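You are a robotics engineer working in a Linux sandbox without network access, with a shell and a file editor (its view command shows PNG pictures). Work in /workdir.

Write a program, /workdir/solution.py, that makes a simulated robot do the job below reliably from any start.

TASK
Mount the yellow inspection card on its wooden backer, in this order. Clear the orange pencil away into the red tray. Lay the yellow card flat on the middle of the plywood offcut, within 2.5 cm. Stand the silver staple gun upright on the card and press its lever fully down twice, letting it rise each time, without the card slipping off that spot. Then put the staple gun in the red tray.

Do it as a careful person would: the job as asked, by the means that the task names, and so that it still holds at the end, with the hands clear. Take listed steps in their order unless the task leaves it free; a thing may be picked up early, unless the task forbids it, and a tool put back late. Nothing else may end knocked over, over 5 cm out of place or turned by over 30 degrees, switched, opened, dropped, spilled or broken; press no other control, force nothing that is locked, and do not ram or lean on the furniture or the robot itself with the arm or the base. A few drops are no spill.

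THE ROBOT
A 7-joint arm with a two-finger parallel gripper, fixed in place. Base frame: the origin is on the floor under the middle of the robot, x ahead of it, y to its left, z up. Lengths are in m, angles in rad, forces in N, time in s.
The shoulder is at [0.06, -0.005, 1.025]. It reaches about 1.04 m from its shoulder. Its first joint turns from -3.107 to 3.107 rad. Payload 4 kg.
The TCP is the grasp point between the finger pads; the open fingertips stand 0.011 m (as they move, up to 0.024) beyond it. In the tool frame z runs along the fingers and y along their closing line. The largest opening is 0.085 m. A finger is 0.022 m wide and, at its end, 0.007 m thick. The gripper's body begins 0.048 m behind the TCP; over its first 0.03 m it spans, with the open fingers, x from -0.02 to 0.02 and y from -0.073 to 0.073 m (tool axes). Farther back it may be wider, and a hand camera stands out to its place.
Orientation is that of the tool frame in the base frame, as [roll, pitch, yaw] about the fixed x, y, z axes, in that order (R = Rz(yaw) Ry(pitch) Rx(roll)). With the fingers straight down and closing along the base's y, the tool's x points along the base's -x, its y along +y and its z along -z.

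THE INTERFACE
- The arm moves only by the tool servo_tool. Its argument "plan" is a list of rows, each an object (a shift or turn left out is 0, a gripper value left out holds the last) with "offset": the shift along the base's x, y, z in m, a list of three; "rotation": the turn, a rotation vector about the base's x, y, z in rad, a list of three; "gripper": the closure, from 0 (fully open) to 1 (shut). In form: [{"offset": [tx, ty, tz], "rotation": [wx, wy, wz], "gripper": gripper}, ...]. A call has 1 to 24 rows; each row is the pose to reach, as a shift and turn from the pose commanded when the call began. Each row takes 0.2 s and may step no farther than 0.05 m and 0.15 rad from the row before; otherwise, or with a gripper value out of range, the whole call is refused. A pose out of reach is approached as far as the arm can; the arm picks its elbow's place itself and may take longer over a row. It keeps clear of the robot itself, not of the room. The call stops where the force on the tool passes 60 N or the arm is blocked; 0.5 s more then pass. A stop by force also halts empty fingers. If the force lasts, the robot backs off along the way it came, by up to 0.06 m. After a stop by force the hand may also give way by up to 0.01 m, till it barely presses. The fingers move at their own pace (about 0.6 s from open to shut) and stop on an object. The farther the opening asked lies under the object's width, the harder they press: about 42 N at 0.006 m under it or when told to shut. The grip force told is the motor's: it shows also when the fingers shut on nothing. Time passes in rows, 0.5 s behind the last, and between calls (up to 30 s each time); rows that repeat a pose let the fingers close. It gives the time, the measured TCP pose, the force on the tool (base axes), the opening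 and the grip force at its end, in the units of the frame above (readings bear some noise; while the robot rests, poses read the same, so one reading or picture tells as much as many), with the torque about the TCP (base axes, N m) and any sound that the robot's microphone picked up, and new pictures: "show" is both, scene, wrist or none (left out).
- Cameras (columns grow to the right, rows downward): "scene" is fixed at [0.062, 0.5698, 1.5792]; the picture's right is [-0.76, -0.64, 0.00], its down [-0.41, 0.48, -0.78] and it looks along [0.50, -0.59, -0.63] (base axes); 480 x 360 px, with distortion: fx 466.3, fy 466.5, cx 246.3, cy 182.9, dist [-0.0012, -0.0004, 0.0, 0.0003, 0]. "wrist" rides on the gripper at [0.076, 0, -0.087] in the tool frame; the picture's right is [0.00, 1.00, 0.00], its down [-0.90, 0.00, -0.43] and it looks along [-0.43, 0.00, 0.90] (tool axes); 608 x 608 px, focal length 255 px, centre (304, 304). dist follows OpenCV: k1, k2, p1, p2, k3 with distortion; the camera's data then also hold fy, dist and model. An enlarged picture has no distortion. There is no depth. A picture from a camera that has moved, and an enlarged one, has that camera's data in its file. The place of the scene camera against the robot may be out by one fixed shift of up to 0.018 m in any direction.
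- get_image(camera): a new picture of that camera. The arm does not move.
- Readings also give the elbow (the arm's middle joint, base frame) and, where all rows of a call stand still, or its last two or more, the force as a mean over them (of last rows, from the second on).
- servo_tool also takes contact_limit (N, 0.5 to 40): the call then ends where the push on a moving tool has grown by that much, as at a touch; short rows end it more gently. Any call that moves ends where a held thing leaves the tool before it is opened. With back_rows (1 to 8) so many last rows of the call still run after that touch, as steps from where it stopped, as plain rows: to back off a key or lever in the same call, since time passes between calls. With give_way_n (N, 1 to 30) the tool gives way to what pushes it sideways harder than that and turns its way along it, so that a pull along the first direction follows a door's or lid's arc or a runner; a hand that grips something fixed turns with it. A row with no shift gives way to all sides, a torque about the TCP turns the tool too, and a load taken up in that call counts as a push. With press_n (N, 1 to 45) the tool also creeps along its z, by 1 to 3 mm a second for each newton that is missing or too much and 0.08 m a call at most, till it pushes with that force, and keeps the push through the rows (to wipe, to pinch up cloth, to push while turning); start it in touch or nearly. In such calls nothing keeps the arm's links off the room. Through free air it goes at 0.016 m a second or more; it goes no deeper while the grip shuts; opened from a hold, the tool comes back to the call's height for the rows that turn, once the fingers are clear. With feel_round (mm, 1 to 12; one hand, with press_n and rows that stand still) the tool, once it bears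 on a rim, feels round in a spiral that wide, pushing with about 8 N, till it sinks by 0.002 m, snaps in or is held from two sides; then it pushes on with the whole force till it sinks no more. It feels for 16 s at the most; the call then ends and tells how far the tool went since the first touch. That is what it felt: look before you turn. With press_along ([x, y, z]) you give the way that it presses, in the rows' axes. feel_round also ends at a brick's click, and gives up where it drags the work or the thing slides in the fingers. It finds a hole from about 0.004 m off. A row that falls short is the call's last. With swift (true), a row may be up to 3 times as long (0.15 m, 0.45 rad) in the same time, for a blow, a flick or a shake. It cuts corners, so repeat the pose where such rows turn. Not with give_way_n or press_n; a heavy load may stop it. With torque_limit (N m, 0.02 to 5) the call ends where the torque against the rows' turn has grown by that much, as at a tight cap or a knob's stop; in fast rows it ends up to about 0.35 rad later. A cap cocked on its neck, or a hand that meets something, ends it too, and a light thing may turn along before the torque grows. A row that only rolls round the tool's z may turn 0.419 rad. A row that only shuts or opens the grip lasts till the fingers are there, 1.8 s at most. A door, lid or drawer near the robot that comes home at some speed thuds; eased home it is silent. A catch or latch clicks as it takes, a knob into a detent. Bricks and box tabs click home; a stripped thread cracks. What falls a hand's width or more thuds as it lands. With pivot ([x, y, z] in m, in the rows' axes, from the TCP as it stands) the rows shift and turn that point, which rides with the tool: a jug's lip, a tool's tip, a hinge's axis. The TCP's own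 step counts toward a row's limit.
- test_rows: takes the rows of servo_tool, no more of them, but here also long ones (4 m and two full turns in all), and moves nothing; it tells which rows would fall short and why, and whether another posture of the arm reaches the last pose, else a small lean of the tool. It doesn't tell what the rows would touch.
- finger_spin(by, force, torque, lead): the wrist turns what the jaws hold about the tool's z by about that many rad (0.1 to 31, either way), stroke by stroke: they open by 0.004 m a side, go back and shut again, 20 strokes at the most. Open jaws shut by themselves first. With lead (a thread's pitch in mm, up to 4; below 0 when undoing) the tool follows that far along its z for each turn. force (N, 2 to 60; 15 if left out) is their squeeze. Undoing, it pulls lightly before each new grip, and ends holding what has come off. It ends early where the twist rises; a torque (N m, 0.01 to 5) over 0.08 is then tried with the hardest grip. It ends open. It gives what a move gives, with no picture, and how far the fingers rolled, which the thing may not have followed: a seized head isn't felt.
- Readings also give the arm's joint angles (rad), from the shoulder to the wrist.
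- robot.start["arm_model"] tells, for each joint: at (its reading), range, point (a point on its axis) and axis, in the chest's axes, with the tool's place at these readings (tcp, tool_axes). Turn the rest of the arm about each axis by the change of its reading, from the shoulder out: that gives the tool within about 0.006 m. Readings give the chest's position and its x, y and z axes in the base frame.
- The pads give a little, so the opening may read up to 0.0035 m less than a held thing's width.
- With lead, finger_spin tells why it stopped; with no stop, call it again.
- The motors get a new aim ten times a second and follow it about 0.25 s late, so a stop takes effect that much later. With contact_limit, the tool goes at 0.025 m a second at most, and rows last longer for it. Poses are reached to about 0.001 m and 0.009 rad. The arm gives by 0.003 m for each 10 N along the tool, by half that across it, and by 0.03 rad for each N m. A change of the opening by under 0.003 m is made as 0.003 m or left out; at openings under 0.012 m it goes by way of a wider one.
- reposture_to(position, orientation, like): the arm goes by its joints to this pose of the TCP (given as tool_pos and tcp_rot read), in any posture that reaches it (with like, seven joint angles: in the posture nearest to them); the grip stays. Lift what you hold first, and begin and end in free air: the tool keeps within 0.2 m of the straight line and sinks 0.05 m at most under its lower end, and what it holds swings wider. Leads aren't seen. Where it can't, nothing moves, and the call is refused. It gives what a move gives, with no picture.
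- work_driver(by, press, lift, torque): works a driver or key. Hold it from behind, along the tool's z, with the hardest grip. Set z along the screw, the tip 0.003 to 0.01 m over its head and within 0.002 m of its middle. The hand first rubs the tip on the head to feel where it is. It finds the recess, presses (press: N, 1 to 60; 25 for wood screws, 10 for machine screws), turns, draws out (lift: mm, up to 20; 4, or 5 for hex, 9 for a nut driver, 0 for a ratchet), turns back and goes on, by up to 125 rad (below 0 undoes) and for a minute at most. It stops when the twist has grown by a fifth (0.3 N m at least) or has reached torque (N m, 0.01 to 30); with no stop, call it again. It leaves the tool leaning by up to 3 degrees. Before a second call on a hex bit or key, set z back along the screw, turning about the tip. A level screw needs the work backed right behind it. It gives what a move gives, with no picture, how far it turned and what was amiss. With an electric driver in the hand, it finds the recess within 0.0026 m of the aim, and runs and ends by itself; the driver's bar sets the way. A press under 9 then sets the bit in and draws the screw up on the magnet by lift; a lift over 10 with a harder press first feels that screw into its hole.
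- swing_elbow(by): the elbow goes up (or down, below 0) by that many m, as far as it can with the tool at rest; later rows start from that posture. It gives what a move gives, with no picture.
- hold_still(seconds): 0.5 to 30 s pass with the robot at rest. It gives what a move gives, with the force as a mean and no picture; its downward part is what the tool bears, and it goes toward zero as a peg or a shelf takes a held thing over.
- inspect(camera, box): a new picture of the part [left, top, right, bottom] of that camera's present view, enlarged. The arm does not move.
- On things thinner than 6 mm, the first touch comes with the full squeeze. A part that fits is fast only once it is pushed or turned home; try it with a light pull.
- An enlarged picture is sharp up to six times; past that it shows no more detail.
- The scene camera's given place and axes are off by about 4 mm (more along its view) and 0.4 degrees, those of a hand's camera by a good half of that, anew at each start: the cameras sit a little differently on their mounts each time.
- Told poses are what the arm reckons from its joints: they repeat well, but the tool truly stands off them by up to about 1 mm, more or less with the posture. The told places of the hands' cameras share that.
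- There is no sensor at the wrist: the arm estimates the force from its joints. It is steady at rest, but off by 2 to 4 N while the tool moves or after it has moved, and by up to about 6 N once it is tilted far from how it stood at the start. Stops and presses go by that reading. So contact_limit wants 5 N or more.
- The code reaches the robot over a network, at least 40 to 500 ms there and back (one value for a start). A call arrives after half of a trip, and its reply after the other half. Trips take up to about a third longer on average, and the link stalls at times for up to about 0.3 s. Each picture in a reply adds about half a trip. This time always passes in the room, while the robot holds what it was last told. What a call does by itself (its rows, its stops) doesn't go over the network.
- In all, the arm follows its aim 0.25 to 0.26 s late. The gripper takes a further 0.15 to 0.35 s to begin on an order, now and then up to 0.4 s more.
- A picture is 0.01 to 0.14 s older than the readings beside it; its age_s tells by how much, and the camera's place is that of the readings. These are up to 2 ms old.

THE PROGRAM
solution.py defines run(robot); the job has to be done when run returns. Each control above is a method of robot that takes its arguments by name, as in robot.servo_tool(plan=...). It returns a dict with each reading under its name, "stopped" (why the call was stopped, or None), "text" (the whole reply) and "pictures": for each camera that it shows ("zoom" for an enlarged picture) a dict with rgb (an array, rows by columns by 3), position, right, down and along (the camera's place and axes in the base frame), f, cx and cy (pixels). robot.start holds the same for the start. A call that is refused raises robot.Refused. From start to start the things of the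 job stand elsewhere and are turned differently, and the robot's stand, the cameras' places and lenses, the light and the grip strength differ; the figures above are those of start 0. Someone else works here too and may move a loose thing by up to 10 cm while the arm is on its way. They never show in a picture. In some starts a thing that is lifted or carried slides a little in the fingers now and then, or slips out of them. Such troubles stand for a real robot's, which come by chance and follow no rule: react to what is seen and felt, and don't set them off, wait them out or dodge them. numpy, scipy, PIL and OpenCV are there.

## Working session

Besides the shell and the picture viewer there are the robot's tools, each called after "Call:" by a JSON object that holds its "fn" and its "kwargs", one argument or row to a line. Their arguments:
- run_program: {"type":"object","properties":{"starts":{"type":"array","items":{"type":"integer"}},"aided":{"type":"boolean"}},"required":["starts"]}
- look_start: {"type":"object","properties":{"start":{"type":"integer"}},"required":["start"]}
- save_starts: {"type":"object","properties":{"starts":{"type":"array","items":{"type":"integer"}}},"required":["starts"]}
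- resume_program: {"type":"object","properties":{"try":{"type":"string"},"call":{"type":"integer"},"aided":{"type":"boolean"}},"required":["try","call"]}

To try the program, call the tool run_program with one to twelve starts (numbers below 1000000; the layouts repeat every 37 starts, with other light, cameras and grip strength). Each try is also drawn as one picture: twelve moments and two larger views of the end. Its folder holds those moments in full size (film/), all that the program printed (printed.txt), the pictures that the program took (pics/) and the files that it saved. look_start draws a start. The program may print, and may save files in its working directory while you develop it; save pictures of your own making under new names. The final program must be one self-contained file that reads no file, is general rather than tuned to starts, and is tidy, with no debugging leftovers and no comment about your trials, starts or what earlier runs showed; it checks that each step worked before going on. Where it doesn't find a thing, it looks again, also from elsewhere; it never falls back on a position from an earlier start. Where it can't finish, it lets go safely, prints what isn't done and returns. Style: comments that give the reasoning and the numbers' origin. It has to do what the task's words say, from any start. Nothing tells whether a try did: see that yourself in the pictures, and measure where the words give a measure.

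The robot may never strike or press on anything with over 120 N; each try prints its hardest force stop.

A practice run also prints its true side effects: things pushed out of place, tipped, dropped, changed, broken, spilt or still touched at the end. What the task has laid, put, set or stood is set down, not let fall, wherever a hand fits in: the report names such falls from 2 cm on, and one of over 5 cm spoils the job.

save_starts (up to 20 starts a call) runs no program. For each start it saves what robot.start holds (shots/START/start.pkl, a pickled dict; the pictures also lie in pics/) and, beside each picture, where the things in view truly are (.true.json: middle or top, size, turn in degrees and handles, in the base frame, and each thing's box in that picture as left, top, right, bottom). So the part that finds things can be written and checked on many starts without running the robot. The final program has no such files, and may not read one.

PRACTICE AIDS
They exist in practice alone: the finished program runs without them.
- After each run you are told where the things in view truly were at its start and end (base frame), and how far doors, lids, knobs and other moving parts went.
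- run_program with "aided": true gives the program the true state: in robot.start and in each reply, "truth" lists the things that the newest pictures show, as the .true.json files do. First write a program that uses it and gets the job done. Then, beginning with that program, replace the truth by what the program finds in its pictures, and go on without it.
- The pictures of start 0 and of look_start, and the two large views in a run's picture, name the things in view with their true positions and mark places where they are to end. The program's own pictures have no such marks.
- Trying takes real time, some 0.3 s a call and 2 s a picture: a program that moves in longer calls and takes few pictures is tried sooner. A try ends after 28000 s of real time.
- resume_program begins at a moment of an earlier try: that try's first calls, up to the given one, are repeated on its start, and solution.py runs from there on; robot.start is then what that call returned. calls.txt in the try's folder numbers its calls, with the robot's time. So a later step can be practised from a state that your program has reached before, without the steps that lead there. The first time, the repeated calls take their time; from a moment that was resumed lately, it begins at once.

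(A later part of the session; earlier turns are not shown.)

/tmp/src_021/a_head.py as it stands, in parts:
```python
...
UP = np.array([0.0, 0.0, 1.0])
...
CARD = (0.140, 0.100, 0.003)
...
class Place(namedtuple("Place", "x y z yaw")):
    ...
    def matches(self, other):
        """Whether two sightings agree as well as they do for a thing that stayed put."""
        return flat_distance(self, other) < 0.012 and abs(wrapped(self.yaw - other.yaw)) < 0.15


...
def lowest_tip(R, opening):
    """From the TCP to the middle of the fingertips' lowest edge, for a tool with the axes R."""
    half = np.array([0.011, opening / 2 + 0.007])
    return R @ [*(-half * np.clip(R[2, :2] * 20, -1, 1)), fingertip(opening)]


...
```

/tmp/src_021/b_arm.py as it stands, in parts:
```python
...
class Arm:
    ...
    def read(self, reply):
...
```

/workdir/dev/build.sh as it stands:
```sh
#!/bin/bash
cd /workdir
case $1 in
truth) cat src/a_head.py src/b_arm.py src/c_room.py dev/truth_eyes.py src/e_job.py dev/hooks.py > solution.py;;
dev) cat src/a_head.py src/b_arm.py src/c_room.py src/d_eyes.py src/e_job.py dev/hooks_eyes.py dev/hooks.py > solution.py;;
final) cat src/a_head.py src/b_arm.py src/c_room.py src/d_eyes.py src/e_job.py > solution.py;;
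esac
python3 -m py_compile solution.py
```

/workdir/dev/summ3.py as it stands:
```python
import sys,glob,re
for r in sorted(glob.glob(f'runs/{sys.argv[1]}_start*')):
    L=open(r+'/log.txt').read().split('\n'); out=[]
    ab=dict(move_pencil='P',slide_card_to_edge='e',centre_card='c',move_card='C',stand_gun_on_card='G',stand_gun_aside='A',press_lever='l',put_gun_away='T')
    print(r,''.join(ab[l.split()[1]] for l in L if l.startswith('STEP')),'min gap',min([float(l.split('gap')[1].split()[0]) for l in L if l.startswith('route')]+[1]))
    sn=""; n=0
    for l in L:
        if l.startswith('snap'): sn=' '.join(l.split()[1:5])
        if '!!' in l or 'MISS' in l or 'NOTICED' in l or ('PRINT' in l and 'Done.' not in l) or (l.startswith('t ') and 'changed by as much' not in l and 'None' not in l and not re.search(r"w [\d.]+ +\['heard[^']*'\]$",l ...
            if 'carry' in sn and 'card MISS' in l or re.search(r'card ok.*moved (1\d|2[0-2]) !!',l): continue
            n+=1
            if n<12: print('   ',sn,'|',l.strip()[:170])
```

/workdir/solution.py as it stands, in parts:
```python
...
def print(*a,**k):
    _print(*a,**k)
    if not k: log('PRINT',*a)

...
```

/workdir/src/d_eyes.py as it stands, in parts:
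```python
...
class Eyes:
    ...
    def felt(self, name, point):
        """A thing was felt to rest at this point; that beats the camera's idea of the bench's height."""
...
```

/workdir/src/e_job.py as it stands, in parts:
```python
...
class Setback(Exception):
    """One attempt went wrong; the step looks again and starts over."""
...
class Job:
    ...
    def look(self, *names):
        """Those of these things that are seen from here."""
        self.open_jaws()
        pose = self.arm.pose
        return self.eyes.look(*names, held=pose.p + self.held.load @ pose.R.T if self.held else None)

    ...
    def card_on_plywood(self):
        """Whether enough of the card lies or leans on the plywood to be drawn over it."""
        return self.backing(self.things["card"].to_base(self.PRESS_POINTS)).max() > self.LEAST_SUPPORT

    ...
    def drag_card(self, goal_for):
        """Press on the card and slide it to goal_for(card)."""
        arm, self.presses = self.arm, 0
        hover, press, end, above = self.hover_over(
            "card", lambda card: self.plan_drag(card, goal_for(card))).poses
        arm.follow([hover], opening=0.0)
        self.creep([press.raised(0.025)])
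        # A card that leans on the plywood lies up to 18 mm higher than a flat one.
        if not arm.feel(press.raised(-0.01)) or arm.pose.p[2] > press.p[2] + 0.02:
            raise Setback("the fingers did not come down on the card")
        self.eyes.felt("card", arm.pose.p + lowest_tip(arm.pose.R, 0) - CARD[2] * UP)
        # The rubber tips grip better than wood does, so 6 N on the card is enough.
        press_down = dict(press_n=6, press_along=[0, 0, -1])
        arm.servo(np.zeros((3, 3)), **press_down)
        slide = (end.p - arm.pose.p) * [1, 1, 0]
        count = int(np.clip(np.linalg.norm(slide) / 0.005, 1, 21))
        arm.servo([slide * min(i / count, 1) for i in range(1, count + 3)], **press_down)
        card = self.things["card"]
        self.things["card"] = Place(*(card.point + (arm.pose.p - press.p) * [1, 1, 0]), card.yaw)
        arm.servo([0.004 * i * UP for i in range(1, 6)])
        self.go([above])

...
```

View /workdir/view/a.png

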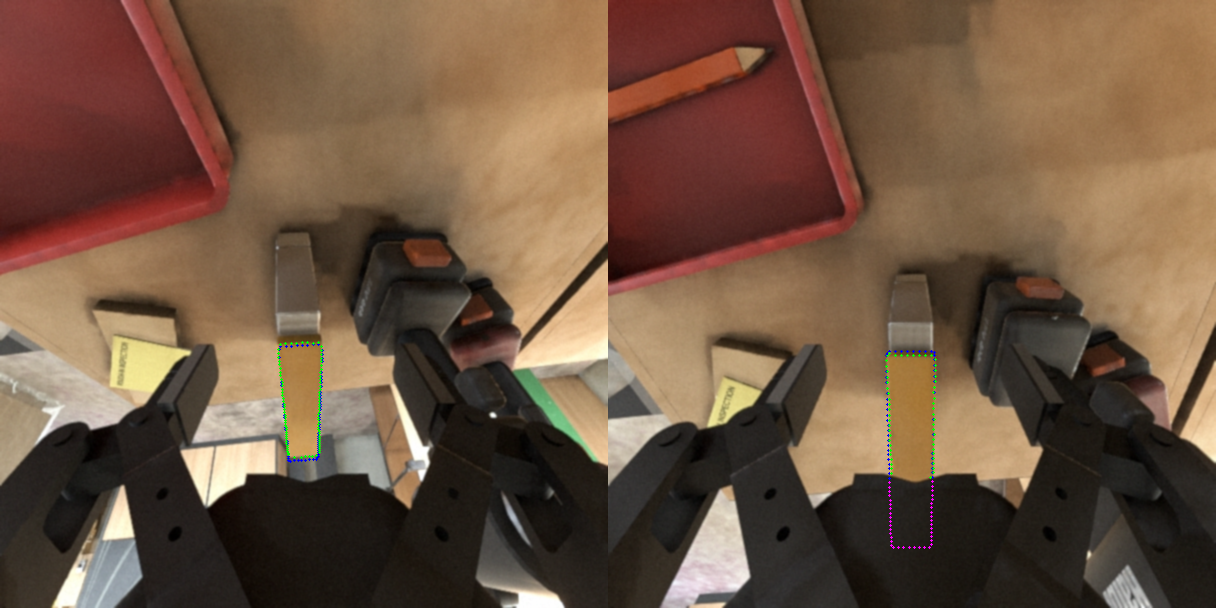

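```bash
cd /workdir && python3 - <<'E'
def rep(a,b):
    global s
    assert s.count(a)==1,(s.count(a),a); s=s.replace(a,b)
p='src/e_job.py'; s=open(p).read()
rep('''        self.eyes.felt("card", arm.pose.p + lowest_tip(arm.pose.R, 0) - CARD[2] * UP)
''','''        tip, card = arm.pose.p + lowest_tip(arm.pose.R, 0), self.things["card"]
        # Had the card been moved at the last moment, the slide could push it off the bench.
        if not self.card_on_plywood():
            self.eyes.look("card", held=tip[None])
            if not card.matches(self.things["card"]):
                raise Setback("the card was moved")
        self.eyes.felt("card", tip - CARD[2] * UP)
''')
open(p,'w').write(s)
E
dev/build.sh dev
```

```text
(no output)
```

Call:
{"fn": "run_program", "kwargs": {
  "starts": [296,297,298,299,300,301,302,303,304,305,306,307]
}}

```text
start 296: the program ran to its end; ended at 406 s after 205 calls; force stops 0; side effects: none; picture: runs/024_start296/film.png
truly, at the start (base frame, m): carpenter pencil middle [0.47, -0.031, 0.902], turned -90.0 degrees; punch list tray top [0.656, 0.279, 0.884], turned -3.0 degrees; inspection placard middle [0.681, -0.124, 0.881], turned 0.0 degrees; plywood offcut middle [0.47, -0.019, 0.889], turned -112.0 degrees; staple gun middle [0.641, 0.06, 0.93], turned -118.0 degrees; staple gun lever middle [0.646, 0.069, 1.003], turned to -0.0 degrees (shut 0.0, open 17.0); impact driver direction switch middle [0.794, 0.049, 1.126], turned to 0.0 degrees (shut 0.0, open 50.0)
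truly, at the end (base frame, m): carpenter pencil middle [0.668, 0.25, 0.888], turned -2.0 degrees; inspection placard middle [0.471, -0.019, 0.899], turned 46.0 degrees; plywood offcut middle [0.472, -0.019, 0.889], turned -113.0 degrees; staple gun middle [0.657, 0.289, 0.934], turned -3.0 degrees; staple gun lever middle [0.648, 0.29, 1.007], turned to -0.0 degrees (shut 0.0, open 17.0); impact driver direction switch middle [0.794, 0.049, 1.126], turned to 0.0 degrees (shut 0.0, open 50.0); impact driver middle [0.798, 0.07, 1.028], turned 80.0 degrees; impact driver trigger middle [0.806, 0.116, 1.029], slid to -0.0 (shut 0.0, open 0.008); impact driver chuck middle [0.809, 0.134, 1.088], turned to -0.0 degrees (shut 0.0, open 360.0)
truly, parts that move: staple gun lever turns from 0 (shut) to 17 (open) degrees: -0 at the start, -0 to 17 on the way, -0 at the end; impact driver direction switch turns from 0 (shut) to 50 (open) degrees: 0 at the start, 0 to 0 on the way, 0 at the end; impact driver chuck turns from 0 (shut) to 360 (open) degrees: -0 at the start, -0 to -0 on the way, -0 at the end; cordless drill direction switch turns from 0 (shut) to 50 (open) degrees: -0 at the start, -0 to -0 on the way, -0 at the end; cordless drill chuck turns from 0 (shut) to 360 (open) degrees: 0 at the start, 0 to 0 on the way, 0 at the end; impact driver trigger slides from 0 (shut) to 8 (open) mm: -0 at the start, -0 to -0 on the way, -0 at the end; battery pack release button turns from 0 (shut) to 14 (open) degrees: -0 at the start, -0 to -0 on the way, -0 at the end; cordless drill trigger slides from 0 (shut) to 8 (open) mm: -0 at the start, -0 to -0 on the way, -0 at the end
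Done.

start 297: the program ran to its end; ended at 390 s after 202 calls; force stops 0; side effects: none; picture: runs/024_start297/film.png
truly, at the start (base frame, m): carpenter pencil middle [0.469, 0.08, 0.902], turned 180.0 degrees; punch list tray top [0.797, -0.071, 0.884], turned 96.0 degrees; inspection placard middle [0.336, -0.408, 0.881], turned -90.0 degrees; plywood offcut middle [0.481, 0.08, 0.889], turned 158.0 degrees; staple gun middle [0.363, -0.104, 0.93], turned -33.0 degrees; staple gun lever middle [0.355, -0.099, 1.003], turned to -0.0 degrees (shut 0.0, open 17.0); impact driver direction switch middle [0.549, -0.244, 1.126], turned to 0.0 degrees (shut 0.0, open 50.0)
truly, at the end (base frame, m): carpenter pencil middle [0.831, -0.049, 0.888], turned 97.0 degrees; punch list tray top [0.794, -0.072, 0.884], turned 96.0 degrees; inspection placard middle [0.486, 0.085, 0.899], turned -22.0 degrees; plywood offcut middle [0.483, 0.08, 0.889], turned 157.0 degrees; staple gun middle [0.782, -0.073, 0.934], turned 96.0 degrees; staple gun lever middle [0.783, -0.083, 1.007], turned to -0.0 degrees (shut 0.0, open 17.0); impact driver direction switch middle [0.549, -0.244, 1.126], turned to 0.0 degrees (shut 0.0, open 50.0); impact driver middle [0.57, -0.248, 1.028], turned -10.0 degrees; impact driver trigger middle [0.616, -0.256, 1.029], slid to -0.0 (shut 0.0, open 0.008); impact driver chuck middle [0.634, -0.259, 1.088], turned to -0.0 degrees (shut 0.0, open 360.0); battery pack middle [0.583, -0.25, 0.909], turned -10.0 degrees; cordless drill chuck middle [0.571, -0.322, 1.088], turned to 0.0 degrees (shut 0.0, open 360.0); cordless drill middle [0.488, -0.352, 1.028], turned 20.0 degrees; cordless drill direction switch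 middle [0.467, -0.36, 1.126], turned to -0.0 degrees (shut 0.0, open 50.0); battery pack release button middle [0.642, -0.261, 0.921], turned to -0.0 degrees (shut 0.0, open 14.0); battery pack release button middle [0.556, -0.328, 0.921], turned to -0.0 degrees (shut 0.0, open 14.0)
truly, parts that move: staple gun lever turns from 0 (shut) to 17 (open) degrees: -0 at the start, -0 to 17 on the way, -0 at the end; impact driver direction switch turns from 0 (shut) to 50 (open) degrees: 0 at the start, 0 to 0 on the way, 0 at the end; impact driver chuck turns from 0 (shut) to 360 (open) degrees: -0 at the start, -0 to -0 on the way, -0 at the end; cordless drill direction switch turns from 0 (shut) to 50 (open) degrees: -0 at the start, -0 to -0 on the way, -0 at the end; cordless drill chuck turns from 0 (shut) to 360 (open) degrees: 0 at the start, 0 to 0 on the way, 0 at the end; impact driver trigger slides from 0 (shut) to 8 (open) mm: -0 at the start, -0 to -0 on the way, -0 at the end; cordless drill trigger slides from 0 (shut) to 8 (open) mm: -0 at the start, -0 to -0 on the way, -0 at the end; battery pack release button turns from 0 (shut) to 14 (open) degrees: -0 at the start, -0 to -0 on the way, -0 at the end
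Done.

start 298: the program ran to its end; ended at 447 s after 204 calls; force stops 0; side effects: none; picture: runs/024_start298/film.png
truly, at the start (base frame, m): carpenter pencil middle [0.42, 0.019, 0.902], turned -90.0 degrees; punch list tray top [0.497, 0.301, 0.884], turned -3.0 degrees; inspection placard middle [0.605, -0.083, 0.881], turned 0.0 degrees; plywood offcut middle [0.42, 0.031, 0.889], turned -112.0 degrees; staple gun middle [0.59, 0.08, 0.93], turned -90.0 degrees; staple gun lever middle [0.59, 0.09, 1.003], turned to -0.0 degrees (shut 0.0, open 17.0); impact driver direction switch middle [0.744, 0.099, 1.126], turned to 0.0 degrees (shut 0.0, open 50.0); punch list tray middle [0.497, 0.301, 0.91], turned -3.0 degrees; impact driver middle [0.748, 0.12, 1.028], turned 80.0 degrees; impact driver chuck middle [0.759, 0.184, 1.088], turned to -0.0 degrees (shut 0.0, open 360.0); impact driver trigger middle [0.756, 0.166, 1.029], slid to -0.0 (shut 0.0, open 0.008)
truly, at the end (base frame, m): carpenter pencil middle [0.51, 0.324, 0.888], turned -3.0 degrees; punch list tray top [0.497, 0.301, 0.884], turned -3.0 degrees; inspection placard middle [0.422, 0.032, 0.899], turned 60.0 degrees; plywood offcut middle [0.422, 0.031, 0.889], turned -113.0 degrees; staple gun middle [0.493, 0.267, 0.934], turned -3.0 degrees; staple gun lever middle [0.483, 0.268, 1.007], turned to -0.0 degrees (shut 0.0, open 17.0); punch list tray middle [0.497, 0.301, 0.91], turned -3.0 degrees; impact driver direction switch middle [0.744, 0.099, 1.126], turned to 0.0 degrees (shut 0.0, open 50.0); impact driver middle [0.748, 0.12, 1.028], turned 80.0 degrees; impact driver chuck middle [0.759, 0.184, 1.088], turned to -0.0 degrees (shut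 0.0, open 360.0); impact driver trigger middle [0.756, 0.166, 1.029], slid to -0.0 (shut 0.0, open 0.008); battery pack middle [0.75, 0.133, 0.909], turned 80.0 degrees; battery pack release button middle [0.76, 0.192, 0.921], turned to -0.0 degrees (shut 0.0, open 14.0); cordless drill chuck middle [0.822, 0.121, 1.088], turned to 0.0 degrees (shut 0.0, open 360.0); cordless drill middle [0.852, 0.038, 1.028], turned 110.0 degrees
truly, parts that move: staple gun lever turns from 0 (shut) to 17 (open) degrees: -0 at the start, -0 to 17 on the way, -0 at the end; impact driver direction switch turns from 0 (shut) to 50 (open) degrees: 0 at the start, 0 to 0 on the way, 0 at the end; impact driver chuck turns from 0 (shut) to 360 (open) degrees: -0 at the start, -0 to -0 on the way, -0 at the end; impact driver trigger slides from 0 (shut) to 8 (open) mm: -0 at the start, -0 to -0 on the way, -0 at the end; cordless drill direction switch turns from 0 (shut) to 50 (open) degrees: -0 at the start, -0 to -0 on the way, -0 at the end; cordless drill chuck turns from 0 (shut) to 360 (open) degrees: 0 at the start, 0 to 0 on the way, 0 at the end; battery pack release button turns from 0 (shut) to 14 (open) degrees: -0 at the start, -0 to -0 on the way, -0 at the end; cordless drill trigger slides from 0 (shut) to 8 (open) mm: -0 at the start, -0 to -0 on the way, -0 at the end
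Done.

start 299: the program ran to its end; ended at 512 s after 249 calls; force stops 0; side effects: none; picture: runs/024_start299/film.png
truly, at the start (base frame, m): carpenter pencil middle [0.42, -0.031, 0.902], turned -90.0 degrees; punch list tray top [0.504, 0.24, 0.884], turned 7.0 degrees; inspection placard middle [0.659, -0.142, 0.881], turned 0.0 degrees; plywood offcut middle [0.42, -0.019, 0.889], turned -112.0 degrees; staple gun middle [0.628, 0.005, 0.93], turned 66.0 degrees; staple gun lever middle [0.624, -0.004, 1.003], turned to -0.0 degrees (shut 0.0, open 17.0)
truly, at the end (base frame, m): carpenter pencil middle [0.511, 0.271, 0.888], turned 7.0 degrees; punch list tray top [0.504, 0.24, 0.884], turned 7.0 degrees; inspection placard middle [0.42, -0.019, 0.899], turned 47.0 degrees; plywood offcut middle [0.422, -0.019, 0.889], turned -112.0 degrees; staple gun middle [0.506, 0.221, 0.934], turned 7.0 degrees; staple gun lever middle [0.496, 0.22, 1.007], turned to -0.0 degrees (shut 0.0, open 17.0); punch list tray middle [0.504, 0.24, 0.91], turned 7.0 degrees; impact driver direction switch middle [0.744, 0.049, 1.126], turned to 0.0 degrees (shut 0.0, open 50.0); impact driver middle [0.748, 0.07, 1.028], turned 80.0 degrees; impact driver chuck middle [0.759, 0.134, 1.088], turned to -0.0 degrees (shut 0.0, open 360.0)
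truly, parts that move: staple gun lever turns from 0 (shut) to 17 (open) degrees: -0 at the start, -0 to 17 on the way, -0 at the end; impact driver direction switch turns from 0 (shut) to 50 (open) degrees: 0 at the start, 0 to 0 on the way, 0 at the end; impact driver chuck turns from 0 (shut) to 360 (open) degrees: -0 at the start, -0 to -0 on the way, -0 at the end; cordless drill chuck turns from 0 (shut) to 360 (open) degrees: 0 at the start, 0 to 0 on the way, 0 at the end; impact driver trigger slides from 0 (shut) to 8 (open) mm: -0 at the start, -0 to -0 on the way, -0 at the end; cordless drill direction switch turns from 0 (shut) to 50 (open) degrees: -0 at the start, -0 to -0 on the way, -0 at the end; battery pack release button turns from 0 (shut) to 14 (open) degrees: -0 at the start, -0 to -0 on the way, -0 at the end; cordless drill trigger slides from 0 (shut) to 8 (open) mm: -0 at the start, -0 to -0 on the way, -0 at the end
Setback: the jaws shut to 0 mm, which is not the card. Looking again.
Done.

start 300: the program ran to its end; ended at 448 s after 217 calls; force stops 0; side effects: none; picture: runs/024_start300/film.png
truly, at the start (base frame, m): carpenter pencil middle [0.42, -0.081, 0.902], turned -90.0 degrees; punch list tray top [0.559, 0.24, 0.884], turned 8.0 degrees; inspection placard middle [0.674, -0.182, 0.881], turned 0.0 degrees; plywood offcut middle [0.42, -0.069, 0.889], turned -112.0 degrees; staple gun middle [0.627, -0.088, 0.93], turned 179.0 degrees; staple gun lever middle [0.637, -0.088, 1.003], turned to -0.0 degrees (shut 0.0, open 17.0)
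truly, at the end (base frame, m): carpenter pencil middle [0.574, 0.212, 0.888], turned 8.0 degrees; inspection placard middle [0.419, -0.068, 0.899], turned 46.0 degrees; plywood offcut middle [0.421, -0.069, 0.889], turned -112.0 degrees; staple gun middle [0.545, 0.258, 0.934], turned -172.0 degrees; staple gun lever middle [0.555, 0.26, 1.007], turned to -0.0 degrees (shut 0.0, open 17.0); impact driver direction switch middle [0.744, -0.001, 1.126], turned to 0.0 degrees (shut 0.0, open 50.0); impact driver middle [0.748, 0.02, 1.028], turned 80.0 degrees; impact driver trigger middle [0.756, 0.066, 1.029], slid to -0.0 (shut 0.0, open 0.008); impact driver chuck middle [0.759, 0.084, 1.088], turned to -0.0 degrees (shut 0.0, open 360.0); punch list tray middle [0.559, 0.24, 0.91], turned 8.0 degrees
truly, parts that move: staple gun lever turns from 0 (shut) to 17 (open) degrees: -0 at the start, -0 to 17 on the way, -0 at the end; impact driver direction switch turns from 0 (shut) to 50 (open) degrees: 0 at the start, 0 to 0 on the way, 0 at the end; impact driver chuck turns from 0 (shut) to 360 (open) degrees: -0 at the start, -0 to -0 on the way, -0 at the end; impact driver trigger slides from 0 (shut) to 8 (open) mm: -0 at the start, -0 to -0 on the way, -0 at the end; cordless drill chuck turns from 0 (shut) to 360 (open) degrees: 0 at the start, 0 to 0 on the way, 0 at the end; cordless drill direction switch turns from 0 (shut) to 50 (open) degrees: -0 at the start, -0 to -0 on the way, -0 at the end; cordless drill trigger slides from 0 (shut) to 8 (open) mm: -0 at the start, -0 to -0 on the way, -0 at the end; battery pack release button turns from 0 (shut) to 14 (open) degrees: -0 at the start, -0 to -0 on the way, -0 at the end
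Done.

start 301: the program ran to its end; ended at 431 s after 199 calls; force stops 0; side effects: none; picture: runs/024_start301/film.png
truly, at the start (base frame, m): carpenter pencil middle [0.42, -0.031, 0.902], turned -90.0 degrees; punch list tray top [0.479, 0.289, 0.884], turned 7.0 degrees; inspection placard middle [0.651, -0.15, 0.881], turned 0.0 degrees; plywood offcut middle [0.42, -0.019, 0.889], turned -112.0 degrees; staple gun middle [0.64, 0.065, 0.93], turned 83.0 degrees; staple gun lever middle [0.639, 0.055, 1.003], turned to -0.0 degrees (shut 0.0, open 17.0)
truly, at the end (base frame, m): carpenter pencil middle [0.462, 0.32, 0.888], turned -173.0 degrees; punch list tray top [0.479, 0.289, 0.884], turned 7.0 degrees; inspection placard middle [0.429, -0.018, 0.899], turned 55.0 degrees; plywood offcut middle [0.422, -0.019, 0.889], turned -112.0 degrees; staple gun middle [0.479, 0.269, 0.934], turned 7.0 degrees; staple gun lever middle [0.47, 0.268, 1.007], turned to -0.0 degrees (shut 0.0, open 17.0); punch list tray middle [0.479, 0.289, 0.91], turned 7.0 degrees; impact driver direction switch middle [0.744, 0.049, 1.126], turned to 0.0 degrees (shut 0.0, open 50.0); impact driver middle [0.748, 0.07, 1.028], turned 80.0 degrees; impact driver trigger middle [0.756, 0.116, 1.029], slid to -0.0 (shut 0.0, open 0.008); impact driver chuck middle [0.759, 0.134, 1.088], turned to -0.0 degrees (shut 0.0, open 360.0); battery pack middle [0.75, 0.083, 0.909], turned 80.0 degrees; battery pack release button middle [0.76, 0.142, 0.921], turned to -0.0 degrees (shut 0.0, open 14.0)
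truly, parts that move: staple gun lever turns from 0 (shut) to 17 (open) degrees: -0 at the start, -0 to 17 on the way, -0 at the end; impact driver direction switch turns from 0 (shut) to 50 (open) degrees: 0 at the start, 0 to 0 on the way, 0 at the end; impact driver chuck turns from 0 (shut) to 360 (open) degrees: -0 at the start, -0 to -0 on the way, -0 at the end; impact driver trigger slides from 0 (shut) to 8 (open) mm: -0 at the start, -0 to -0 on the way, -0 at the end; cordless drill chuck turns from 0 (shut) to 360 (open) degrees: 0 at the start, 0 to 0 on the way, 0 at the end; cordless drill direction switch turns from 0 (shut) to 50 (open) degrees: -0 at the start, -0 to -0 on the way, -0 at the end; battery pack release button turns from 0 (shut) to 14 (open) degrees: -0 at the start, -0 to -0 on the way, -0 at the end; cordless drill trigger slides from 0 (shut) to 8 (open) mm: -0 at the start, -0 to -0 on the way, -0 at the end
Done.

start 302: the program ran to its end; ended at 408 s after 208 calls; force stops 0; side effects: none; picture: runs/024_start302/film.png
truly, at the start (base frame, m): carpenter pencil middle [0.42, -0.081, 0.902], turned -90.0 degrees; punch list tray top [0.653, 0.217, 0.884], turned -6.0 degrees; inspection placard middle [0.705, -0.185, 0.881], turned 0.0 degrees; plywood offcut middle [0.42, -0.069, 0.889], turned -112.0 degrees; staple gun middle [0.59, -0.02, 0.93], turned -90.0 degrees; staple gun lever middle [0.59, -0.01, 1.003], turned to -0.0 degrees (shut 0.0, open 17.0); impact driver direction switch middle [0.744, -0.001, 1.126], turned to 0.0 degrees (shut 0.0, open 50.0); impact driver chuck middle [0.759, 0.084, 1.088], turned to -0.0 degrees (shut 0.0, open 360.0); punch list tray middle [0.653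, 0.217, 0.91], turned -6.0 degrees; impact driver middle [0.748, 0.02, 1.028], turned 80.0 degrees; impact driver trigger middle [0.756, 0.066, 1.029], slid to -0.0 (shut 0.0, open 0.008)
truly, at the end (base frame, m): carpenter pencil middle [0.668, 0.244, 0.888], turned -6.0 degrees; punch list tray top [0.653, 0.217, 0.884], turned -6.0 degrees; inspection placard middle [0.418, -0.068, 0.899], turned 47.0 degrees; plywood offcut middle [0.421, -0.069, 0.889], turned -113.0 degrees; staple gun middle [0.65, 0.199, 0.934], turned 175.0 degrees; staple gun lever middle [0.66, 0.198, 1.007], turned to -0.0 degrees (shut 0.0, open 17.0); impact driver direction switch middle [0.744, -0.001, 1.126], turned to 0.0 degrees (shut 0.0, open 50.0); impact driver middle [0.748, 0.02, 1.028], turned 80.0 degrees; impact driver trigger middle [0.756, 0.066, 1.029], slid to -0.0 (shut 0.0, open 0.008); impact driver chuck middle [0.759, 0.084, 1.088], turned to -0.0 degrees (shut 0.0, open 360.0); punch list tray middle [0.653, 0.217, 0.91], turned -6.0 degrees; battery pack middle [0.75, 0.033, 0.909], turned 80.0 degrees
truly, parts that move: staple gun lever turns from 0 (shut) to 17 (open) degrees: -0 at the start, -0 to 17 on the way, -0 at the end; impact driver direction switch turns from 0 (shut) to 50 (open) degrees: 0 at the start, 0 to 0 on the way, 0 at the end; impact driver chuck turns from 0 (shut) to 360 (open) degrees: -0 at the start, -0 to -0 on the way, -0 at the end; impact driver trigger slides from 0 (shut) to 8 (open) mm: -0 at the start, -0 to -0 on the way, -0 at the end; cordless drill chuck turns from 0 (shut) to 360 (open) degrees: 0 at the start, 0 to 0 on the way, 0 at the end; cordless drill direction switch turns from 0 (shut) to 50 (open) degrees: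 -0 at the start, -0 to -0 on the way, -0 at the end; cordless drill trigger slides from 0 (shut) to 8 (open) mm: -0 at the start, -0 to -0 on the way, -0 at the end; battery pack release button turns from 0 (shut) to 14 (open) degrees: -0 at the start, -0 to -0 on the way, -0 at the end
Done.

start 303: the program ran to its end; ended at 403 s after 213 calls; force stops 0; side effects: none; picture: runs/024_start303/film.png
truly, at the start (base frame, m): carpenter pencil middle [0.42, 0.019, 0.902], turned -90.0 degrees; punch list tray top [0.455, 0.315, 0.884], turned -149.0 degrees; inspection placard middle [0.787, -0.112, 0.881], turned 0.0 degrees; plywood offcut middle [0.42, 0.031, 0.889], turned -112.0 degrees; staple gun middle [0.581, -0.064, 0.93], turned -102.0 degrees; staple gun lever middle [0.583, -0.054, 1.003], turned to -0.0 degrees (shut 0.0, open 17.0); impact driver direction switch middle [0.744, 0.099, 1.126], turned to 0.0 degrees (shut 0.0, open 50.0)
truly, at the end (base frame, m): carpenter pencil middle [0.449, 0.348, 0.888], turned 31.0 degrees; punch list tray top [0.455, 0.315, 0.884], turned -149.0 degrees; inspection placard middle [0.422, 0.031, 0.899], turned 46.0 degrees; plywood offcut middle [0.421, 0.032, 0.889], turned -112.0 degrees; staple gun middle [0.464, 0.299, 0.934], turned 30.0 degrees; staple gun lever middle [0.455, 0.294, 1.007], turned to -0.0 degrees (shut 0.0, open 17.0); punch list tray middle [0.455, 0.315, 0.91], turned -149.0 degrees; impact driver direction switch middle [0.744, 0.099, 1.126], turned to 0.0 degrees (shut 0.0, open 50.0); impact driver middle [0.748, 0.12, 1.028], turned 80.0 degrees; impact driver trigger middle [0.756, 0.166, 1.029], slid to -0.0 (shut 0.0, open 0.008); impact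 driver chuck middle [0.759, 0.184, 1.088], turned to -0.0 degrees (shut 0.0, open 360.0)
truly, parts that move: staple gun lever turns from 0 (shut) to 17 (open) degrees: -0 at the start, -0 to 17 on the way, -0 at the end; impact driver direction switch turns from 0 (shut) to 50 (open) degrees: 0 at the start, 0 to 0 on the way, 0 at the end; impact driver chuck turns from 0 (shut) to 360 (open) degrees: -0 at the start, -0 to -0 on the way, -0 at the end; impact driver trigger slides from 0 (shut) to 8 (open) mm: -0 at the start, -0 to -0 on the way, -0 at the end; cordless drill chuck turns from 0 (shut) to 360 (open) degrees: 0 at the start, 0 to 0 on the way, 0 at the end; cordless drill direction switch turns from 0 (shut) to 50 (open) degrees: -0 at the start, -0 to -0 on the way, -0 at the end; battery pack release button turns from 0 (shut) to 14 (open) degrees: -0 at the start, -0 to -0 on the way, -0 at the end; cordless drill trigger slides from 0 (shut) to 8 (open) mm: -0 at the start, -0 to -0 on the way, -0 at the end
Done.

start 304: the program ran to its end; ended at 409 s after 206 calls; force stops 0; side effects: none; picture: runs/024_start304/film.png
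truly, at the start (base frame, m): carpenter pencil middle [0.42, -0.031, 0.902], turned -90.0 degrees; punch list tray top [0.466, 0.281, 0.884], turned -7.0 degrees; inspection placard middle [0.643, -0.164, 0.881], turned 0.0 degrees; plywood offcut middle [0.42, -0.019, 0.889], turned -112.0 degrees; staple gun middle [0.633, 0.037, 0.93], turned 92.0 degrees; staple gun lever middle [0.633, 0.027, 1.003], turned to -0.0 degrees (shut 0.0, open 17.0)
truly, at the end (base frame, m): carpenter pencil middle [0.481, 0.309, 0.888], turned -7.0 degrees; punch list tray top [0.466, 0.281, 0.884], turned -7.0 degrees; inspection placard middle [0.43, -0.015, 0.899], turned 47.0 degrees; plywood offcut middle [0.422, -0.019, 0.889], turned -112.0 degrees; staple gun middle [0.464, 0.26, 0.934], turned 173.0 degrees; staple gun lever middle [0.474, 0.258, 1.007], turned to -0.0 degrees (shut 0.0, open 17.0); impact driver direction switch middle [0.744, 0.049, 1.126], turned to 0.0 degrees (shut 0.0, open 50.0); impact driver middle [0.748, 0.07, 1.028], turned 80.0 degrees; impact driver trigger middle [0.756, 0.116, 1.029], slid to -0.0 (shut 0.0, open 0.008); punch list tray middle [0.466, 0.281, 0.91], turned -7.0 degrees; impact driver chuck middle [0.759, 0.134, 1.088], turned to -0.0 degrees (shut 0.0, open 360.0); battery pack middle [0.75, 0.083, 0.909], turned 80.0 degrees
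truly, parts that move: staple gun lever turns from 0 (shut) to 17 (open) degrees: -0 at the start, -0 to 17 on the way, -0 at the end; impact driver direction switch turns from 0 (shut) to 50 (open) degrees: 0 at the start, 0 to 0 on the way, 0 at the end; impact driver chuck turns from 0 (shut) to 360 (open) degrees: -0 at the start, -0 to -0 on the way, -0 at the end; impact driver trigger slides from 0 (shut) to 8 (open) mm: -0 at the start, -0 to -0 on the way, -0 at the end; cordless drill chuck turns from 0 (shut) to 360 (open) degrees: 0 at the start, 0 to 0 on the way, 0 at the end; cordless drill direction switch turns from 0 (shut) to 50 (open) degrees: -0 at the start, -0 to -0 on the way, -0 at the end; battery pack release button turns from 0 (shut) to 14 (open) degrees: -0 at the start, -0 to -0 on the way, -0 at the end; cordless drill trigger slides from 0 (shut) to 8 (open) mm: -0 at the start, -0 to -0 on the way, -0 at the end
Setback: the card was moved. Looking again.
Done.

start 305: the program ran to its end; ended at 642 s after 272 calls; force stops 0; side effects: none; picture: runs/024_start305/film.png
truly, at the start (base frame, m): carpenter pencil middle [0.42, 0.019, 0.902], turned -90.0 degrees; punch list tray top [0.59, 0.3, 0.884], turned 0.0 degrees; inspection placard middle [0.891, -0.112, 0.881], turned 0.0 degrees; plywood offcut middle [0.42, 0.031, 0.889], turned -112.0 degrees; staple gun middle [0.599, 0.117, 0.93], turned -44.0 degrees; staple gun lever middle [0.592, 0.124, 1.003], turned to -0.0 degrees (shut 0.0, open 17.0); impact driver middle [0.748, 0.12, 1.028], turned 80.0 degrees
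truly, at the end (base frame, m): carpenter pencil middle [0.577, 0.331, 0.888], turned -180.0 degrees; punch list tray top [0.59, 0.3, 0.884], turned 0.0 degrees; inspection placard middle [0.421, 0.031, 0.899], turned 61.0 degrees; plywood offcut middle [0.422, 0.031, 0.889], turned -113.0 degrees; staple gun middle [0.589, 0.283, 0.934], turned 180.0 degrees; staple gun lever middle [0.599, 0.283, 1.007], turned to -0.0 degrees (shut 0.0, open 17.0); impact driver middle [0.748, 0.12, 1.028], turned 80.0 degrees; punch list tray middle [0.59, 0.3, 0.91], turned 0.0 degrees; impact driver chuck middle [0.759, 0.184, 1.088], turned to -0.0 degrees (shut 0.0, open 360.0)
truly, parts that move: staple gun lever turns from 0 (shut) to 17 (open) degrees: -0 at the start, -0 to 17 on the way, -0 at the end; impact driver chuck turns from 0 (shut) to 360 (open) degrees: -0 at the start, -0 to -0 on the way, -0 at the end; impact driver direction switch turns from 0 (shut) to 50 (open) degrees: 0 at the start, 0 to 0 on the way, 0 at the end; impact driver trigger slides from 0 (shut) to 8 (open) mm: -0 at the start, -0 to -0 on the way, -0 at the end; cordless drill chuck turns from 0 (shut) to 360 (open) degrees: 0 at the start, 0 to 0 on the way, 0 at the end; cordless drill direction switch turns from 0 (shut) to 50 (open) degrees: -0 at the start, -0 to -0 on the way, -0 at the end; battery pack release button turns from 0 (shut) to 14 (open) degrees: -0 at the start, -0 to -0 on the way, -0 at the end; cordless drill trigger slides from 0 (shut) to 8 (open) mm: -0 at the start, -0 to -0 on the way, -0 at the end
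Setback: the jaws shut to 0 mm, which is not the card. Looking again.
Done.

start 306: the program ran to its end; ended at 402 s after 190 calls; force stops 0; side effects: none; picture: runs/024_start306/film.png
truly, at the start (base frame, m): carpenter pencil middle [0.47, -0.031, 0.902], turned -90.0 degrees; punch list tray top [0.594, 0.274, 0.884], turned -2.0 degrees; inspection placard middle [0.722, -0.156, 0.881], turned 0.0 degrees; plywood offcut middle [0.47, -0.019, 0.889], turned -112.0 degrees; staple gun middle [0.63, 0.056, 0.93], turned 67.0 degrees; staple gun lever middle [0.626, 0.047, 1.003], turned to -0.0 degrees (shut 0.0, open 17.0); impact driver direction switch middle [0.794, 0.049, 1.126], turned to 0.0 degrees (shut 0.0, open 50.0)
truly, at the end (base frame, m): carpenter pencil middle [0.617, 0.304, 0.888], turned -2.0 degrees; punch list tray top [0.594, 0.274, 0.884], turned -2.0 degrees; inspection placard middle [0.478, -0.014, 0.899], turned 54.0 degrees; plywood offcut middle [0.472, -0.019, 0.889], turned -112.0 degrees; staple gun middle [0.595, 0.255, 0.934], turned 178.0 degrees; staple gun lever middle [0.605, 0.254, 1.007], turned to -0.0 degrees (shut 0.0, open 17.0); punch list tray middle [0.594, 0.274, 0.91], turned -2.0 degrees; impact driver direction switch middle [0.794, 0.049, 1.126], turned to 0.0 degrees (shut 0.0, open 50.0); impact driver middle [0.798, 0.07, 1.028], turned 80.0 degrees; impact driver trigger middle [0.806, 0.116, 1.029], slid to -0.0 (shut 0.0, open 0.008); impact driver chuck middle [0.809, 0.134, 1.088], turned to -0.0 degrees (shut 0.0, open 360.0); battery pack middle [0.8, 0.083, 0.909], turned 80.0 degrees; battery pack release button middle [0.81, 0.142, 0.921], turned to -0.0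 degrees (shut 0.0, open 14.0)
truly, parts that move: staple gun lever turns from 0 (shut) to 17 (open) degrees: -0 at the start, -0 to 17 on the way, -0 at the end; impact driver direction switch turns from 0 (shut) to 50 (open) degrees: 0 at the start, 0 to 0 on the way, 0 at the end; impact driver chuck turns from 0 (shut) to 360 (open) degrees: -0 at the start, -0 to -0 on the way, -0 at the end; impact driver trigger slides from 0 (shut) to 8 (open) mm: -0 at the start, -0 to -0 on the way, -0 at the end; cordless drill chuck turns from 0 (shut) to 360 (open) degrees: 0 at the start, 0 to 0 on the way, 0 at the end; cordless drill direction switch turns from 0 (shut) to 50 (open) degrees: -0 at the start, -0 to -0 on the way, -0 at the end; battery pack release button turns from 0 (shut) to 14 (open) degrees: -0 at the start, -0 to -0 on the way, -0 at the end; cordless drill trigger slides from 0 (shut) to 8 (open) mm: -0 at the start, -0 to -0 on the way, -0 at the end
Done.

start 307: the program ran to its end; ended at 396 s after 205 calls; force stops 0; side effects: none; picture: runs/024_start307/film.png
truly, at the start (base frame, m): carpenter pencil middle [0.42, -0.031, 0.902], turned -90.0 degrees; punch list tray top [0.517, 0.296, 0.884], turned 175.0 degrees; inspection placard middle [0.729, -0.147, 0.881], turned 0.0 degrees; plywood offcut middle [0.42, -0.019, 0.889], turned -112.0 degrees; staple gun middle [0.612, -0.079, 0.93], turned -81.0 degrees; staple gun lever middle [0.61, -0.069, 1.003], turned to -0.0 degrees (shut 0.0, open 17.0); impact driver direction switch middle [0.744, 0.049, 1.126], turned to 0.0 degrees (shut 0.0, open 50.0); punch list tray middle [0.517, 0.296, 0.91], turned 175.0 degrees; impact driver chuck middle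 [0.759, 0.134, 1.088], turned to -0.0 degrees (shut 0.0, open 360.0); impact driver middle [0.748, 0.07, 1.028], turned 80.0 degrees; impact driver trigger middle [0.756, 0.116, 1.029], slid to -0.0 (shut 0.0, open 0.008)
truly, at the end (base frame, m): carpenter pencil middle [0.526, 0.265, 0.888], turned -5.0 degrees; inspection placard middle [0.428, -0.015, 0.899], turned 46.0 degrees; plywood offcut middle [0.422, -0.019, 0.889], turned -113.0 degrees; staple gun middle [0.52, 0.316, 0.934], turned 175.0 degrees; staple gun lever middle [0.53, 0.315, 1.007], turned to -0.0 degrees (shut 0.0, open 17.0); impact driver direction switch middle [0.744, 0.049, 1.126], turned to 0.0 degrees (shut 0.0, open 50.0); impact driver middle [0.748, 0.07, 1.028], turned 80.0 degrees; impact driver trigger middle [0.756, 0.116, 1.029], slid to -0.0 (shut 0.0, open 0.008); punch list tray middle [0.517, 0.296, 0.91], turned 175.0 degrees; impact driver chuck middle [0.759, 0.134, 1.088], turned to -0.0 degrees (shut 0.0, open 360.0); battery pack middle [0.75, 0.083, 0.909], turned 80.0 degrees
truly, parts that move: staple gun lever turns from 0 (shut) to 17 (open) degrees: -0 at the start, -0 to 17 on the way, -0 at the end; impact driver direction switch turns from 0 (shut) to 50 (open) degrees: 0 at the start, 0 to 0 on the way, 0 at the end; impact driver chuck turns from 0 (shut) to 360 (open) degrees: -0 at the start, -0 to -0 on the way, -0 at the end; impact driver trigger slides from 0 (shut) to 8 (open) mm: -0 at the start, -0 to -0 on the way, -0 at the end; cordless drill chuck turns from 0 (shut) to 360 (open) degrees: 0 at the start, 0 to 0 on the way, 0 at the end; cordless drill direction switch turns from 0 (shut) to 50 (open) degrees: -0 at the start, -0 to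 -0 on the way, -0 at the end; cordless drill trigger slides from 0 (shut) to 8 (open) mm: -0 at the start, -0 to -0 on the way, -0 at the end; battery pack release button turns from 0 (shut) to 14 (open) degrees: -0 at the start, -0 to -0 on the way, -0 at the end
Done.
```

```bash
cd /workdir && python3 dev/summ3.py 024 | cut -c1-190; grep -h -A1 "drag_card ('card',)" runs/024_*/log.txt | grep "card " | grep -v snap | cut -c1-120
```

```text
runs/024_start296 PeCcGllT min gap 0.0077
runs/024_start297 PeCGllT min gap 0.0136
    3 t 13.8 survey | t 24.9 [ 0.3115 -0.2503  1.1862] F [-1.  -0.7  0.7] w 0.0853  ['out of reach, approached as far as the arm can: row 1']
    3 t 13.8 survey | t 27.6 [ 0.2886 -0.2248  1.1435] F [-0.3  0.2  0.7] w 0.0853  ['out of reach, approached as far as the arm can: row 1']
    10 t 82.7 _w/move_pencil/carry | tray MISS [ 0.7954 -0.071   0.8808] 96 share 0.78 n 19 doubt 30.1
    18 t 220.3 locate | card ok [0.4849 0.086  0.8988] 158 share 0.95 n 107 doubt 0.8 moved 31 !! edge 186
    32 t 380.9 locate | pencil MISS [ 0.8322 -0.0613  0.8848] -83 share 0.00 n 0 doubt 45.0
runs/024_start298 PeCcGllT min gap 0.018
runs/024_start299 PeCeCcGllT min gap 0.0162
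    17 t 165.1 locate | PRINT Setback: the jaws shut to 0 mm, which is not the card. Looking again.
    18 t 199.4 locate | card ok [ 0.7094 -0.1454  0.8805] -0 share 0.92 n 64 doubt 1.2 moved 61 !! edge 52
runs/024_start300 PeCcGllT min gap 0.0175
    32 t 410.5 put_gun_away/move_gun/carry | tray MISS [0.5575 0.2407 0.8808] 9 share 0.88 n 42 doubt 30.0
runs/024_start301 PeCGllT min gap 0.0033
runs/024_start302 PeCcGllT min gap 0.0164
    18 t 202.5 locate | card ok [ 0.4239 -0.0595  0.8987] 47 share 0.94 n 106 doubt 0.8 moved 23 !! edge 188
runs/024_start303 PeCcGllT min gap 0.0177
runs/024_start304 PeeCGllT min gap 0.0163
    14 t 129.2 _w/slide_card_to_edge/drag_card | card ok [ 0.671  -0.1002  0.8805] 89 share 0.69 n 11 doubt 4.2 moved 71 !! edge 101
    14 t 129.2 _w/slide_card_to_edge/drag_card | PRINT Setback: the card was moved. Looking again.
    15 t 142.8 locate | card ok [ 0.6859 -0.1212  0.8805] 178 share 0.95 n 107 doubt 0.8 moved 26 !! edge 81
runs/024_start305 PeeCeCcGllT min gap 0.013
    20 t 237.7 locate | PRINT Setback: the jaws shut to 0 mm, which is not the card. Looking again.
    21 t 273.7 locate | card ok [ 0.806  -0.0837  0.881 ] -0 share 0.95 n 107 doubt 0.8 moved 57 !! edge 65
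runs/024_start306 PeCGllT min gap 0.01
runs/024_start307 PeCGllT min gap 0.0157
    30 t 359.8 put_gun_away/move_gun/carry | tray MISS [0.5179 0.2954 0.8806] 175 share 0.83 n 39 doubt 30.0
   card ok [ 0.6806 -0.1227  0.8803] 0 share 0.90 n 50 doubt 0.7 moved 0 edge 74
   card ok [ 0.3353 -0.4095  0.8808] 90 share 0.84 n 28 doubt 1.5 moved 1 edge 35
   card ok [ 0.6023 -0.0852  0.8808] -0 share 0.91 n 57 doubt 0.5 moved 0 edge 66
   card ok [ 0.6606 -0.1453  0.8806] 0 share 0.92 n 57 doubt 0.5 moved 1 edge 57
   card ok [ 0.7123 -0.1469  0.8805] 0 share 0.92 n 62 doubt 0.5 moved 1 edge 51
   card ok [ 0.673  -0.181   0.8808] 0 share 0.89 n 46 doubt 0.6 moved 0 edge 68
   card ok [ 0.6511 -0.1518  0.8808] -0 share 0.90 n 49 doubt 0.6 moved 0 edge 49
   card ok [ 0.7063 -0.1829  0.8807] 0 share 0.92 n 62 doubt 0.4 moved 1 edge 64
   card ok [ 0.7862 -0.1109  0.8809] -0 share 0.90 n 54 doubt 0.6 moved 0 edge 37
   card ok [ 0.671  -0.1002  0.8805] 89 share 0.69 n 11 doubt 4.2 moved 71 !! edge 101
   card ok [ 0.6858 -0.1209  0.8805] 178 share 0.90 n 49 doubt 0.6 moved 0 edge 80
   card ok [ 0.8909 -0.1101  0.8807] -0 share 0.91 n 56 doubt 0.7 moved 0 edge 37
   card ok [ 0.8904 -0.1292  0.8793] -0 share 0.90 n 47 doubt 1.1 moved 1 edge 17
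   card ok [ 0.81   -0.0827  0.881 ] 0 share 0.91 n 56 doubt 0.5 moved 1 edge 64
   card ok [ 0.7214 -0.156   0.8808] 0 share 0.91 n 61 doubt 0.5 moved 1 edge 43
   card ok [ 0.7307 -0.1494  0.8807] 0 share 0.87 n 35 doubt 1.2 moved 1 edge 50
```

```bash
cd /workdir && cp -r src /tmp/src_024 && dev/build.sh final && python3 - <<'E'
import ast,re,collections
src=open('solution.py').read(); t=ast.parse(src)
names=collections.Counter(re.findall(r'[A-Za-z_][A-Za-z_0-9]*',re.sub(r'#.*','',src)))
defs=set()
for n in ast.walk(t):
    if isinstance(n,(ast.FunctionDef,ast.ClassDef)): defs.add(n.name)
    if isinstance(n,ast.Name) and isinstance(n.ctx,ast.Store): defs.add(n.id)
    if isinstance(n,ast.Attribute) and isinstance(n.ctx,ast.Store): defs.add(n.attr)
print('once:',[d for d in defs if names[d]==1])
for f in ast.walk(t):
    if isinstance(f,ast.FunctionDef):
        loads={n.id for n in ast.walk(f) if isinstance(n,ast.Name) and isinstance(n.ctx,ast.Load)}
        st={n.id for n in ast.walk(f) if isinstance(n,ast.Name) and isinstance(n.ctx,ast.Store)}|{a.arg for a in f.args.args}
        un=st-loads-{'_','self'}
        if un: print(f.name,'unused',un)
L=src.split('\n'); print(len(L),'lines; >100:',sum(len(l)>100 for l in L),'>110:',[(i+1,len(l)) for i,l in enumerate(L) if len(l)>110])
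print('nodoc:',[f.name for f in ast.walk(t) if isinstance(f,(ast.FunctionDef,ast.ClassDef)) and not ast.get_docstring(f) and f.end_lineno-f.lineno>6])
E
grep -n "\.text\b\|rating, corners\|\.point\b" solution.py | head -5; grep -n -i "start \|trial\|earlier\|run " solution.py | grep "#\|\"\"\"" 
```

```text
once: []
guesses unused {'score'}
poses unused {'start'}
1760 lines; >100: 49 >110: [(602, 114)]
nodoc: ['Job', 'run', '__init__', 'read', '__init__', '__init__', 'see_through', '__init__', 'move_pencil', 'move_card', 'rate_entry', 'plan_gun_drop', 'distance', 'samples', 'rated']
79:        return np.asarray(local, float) @ about(UP, self.yaw).T + self.point
82:        return (np.asarray(points, float) - self.point) @ about(UP, self.yaw)
200:        self.text = reply["text"]
468:        for rating, corners in shapes[:4]:
473:                rating, corners = min((rating, corners), rated(trial), key=lambda r: r[0].cost)
480:        """The tool's axes as a function of the share of the turn from start to goal.
1086:        """Go to the start of an option of plan(place) and see that the thing is still there."""
1097:        """Free poses that put the camera at one of target + rays, the earlier the better.
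1218:        """Take the load to the start of an option of plan(), and see that the target is still there."""
```

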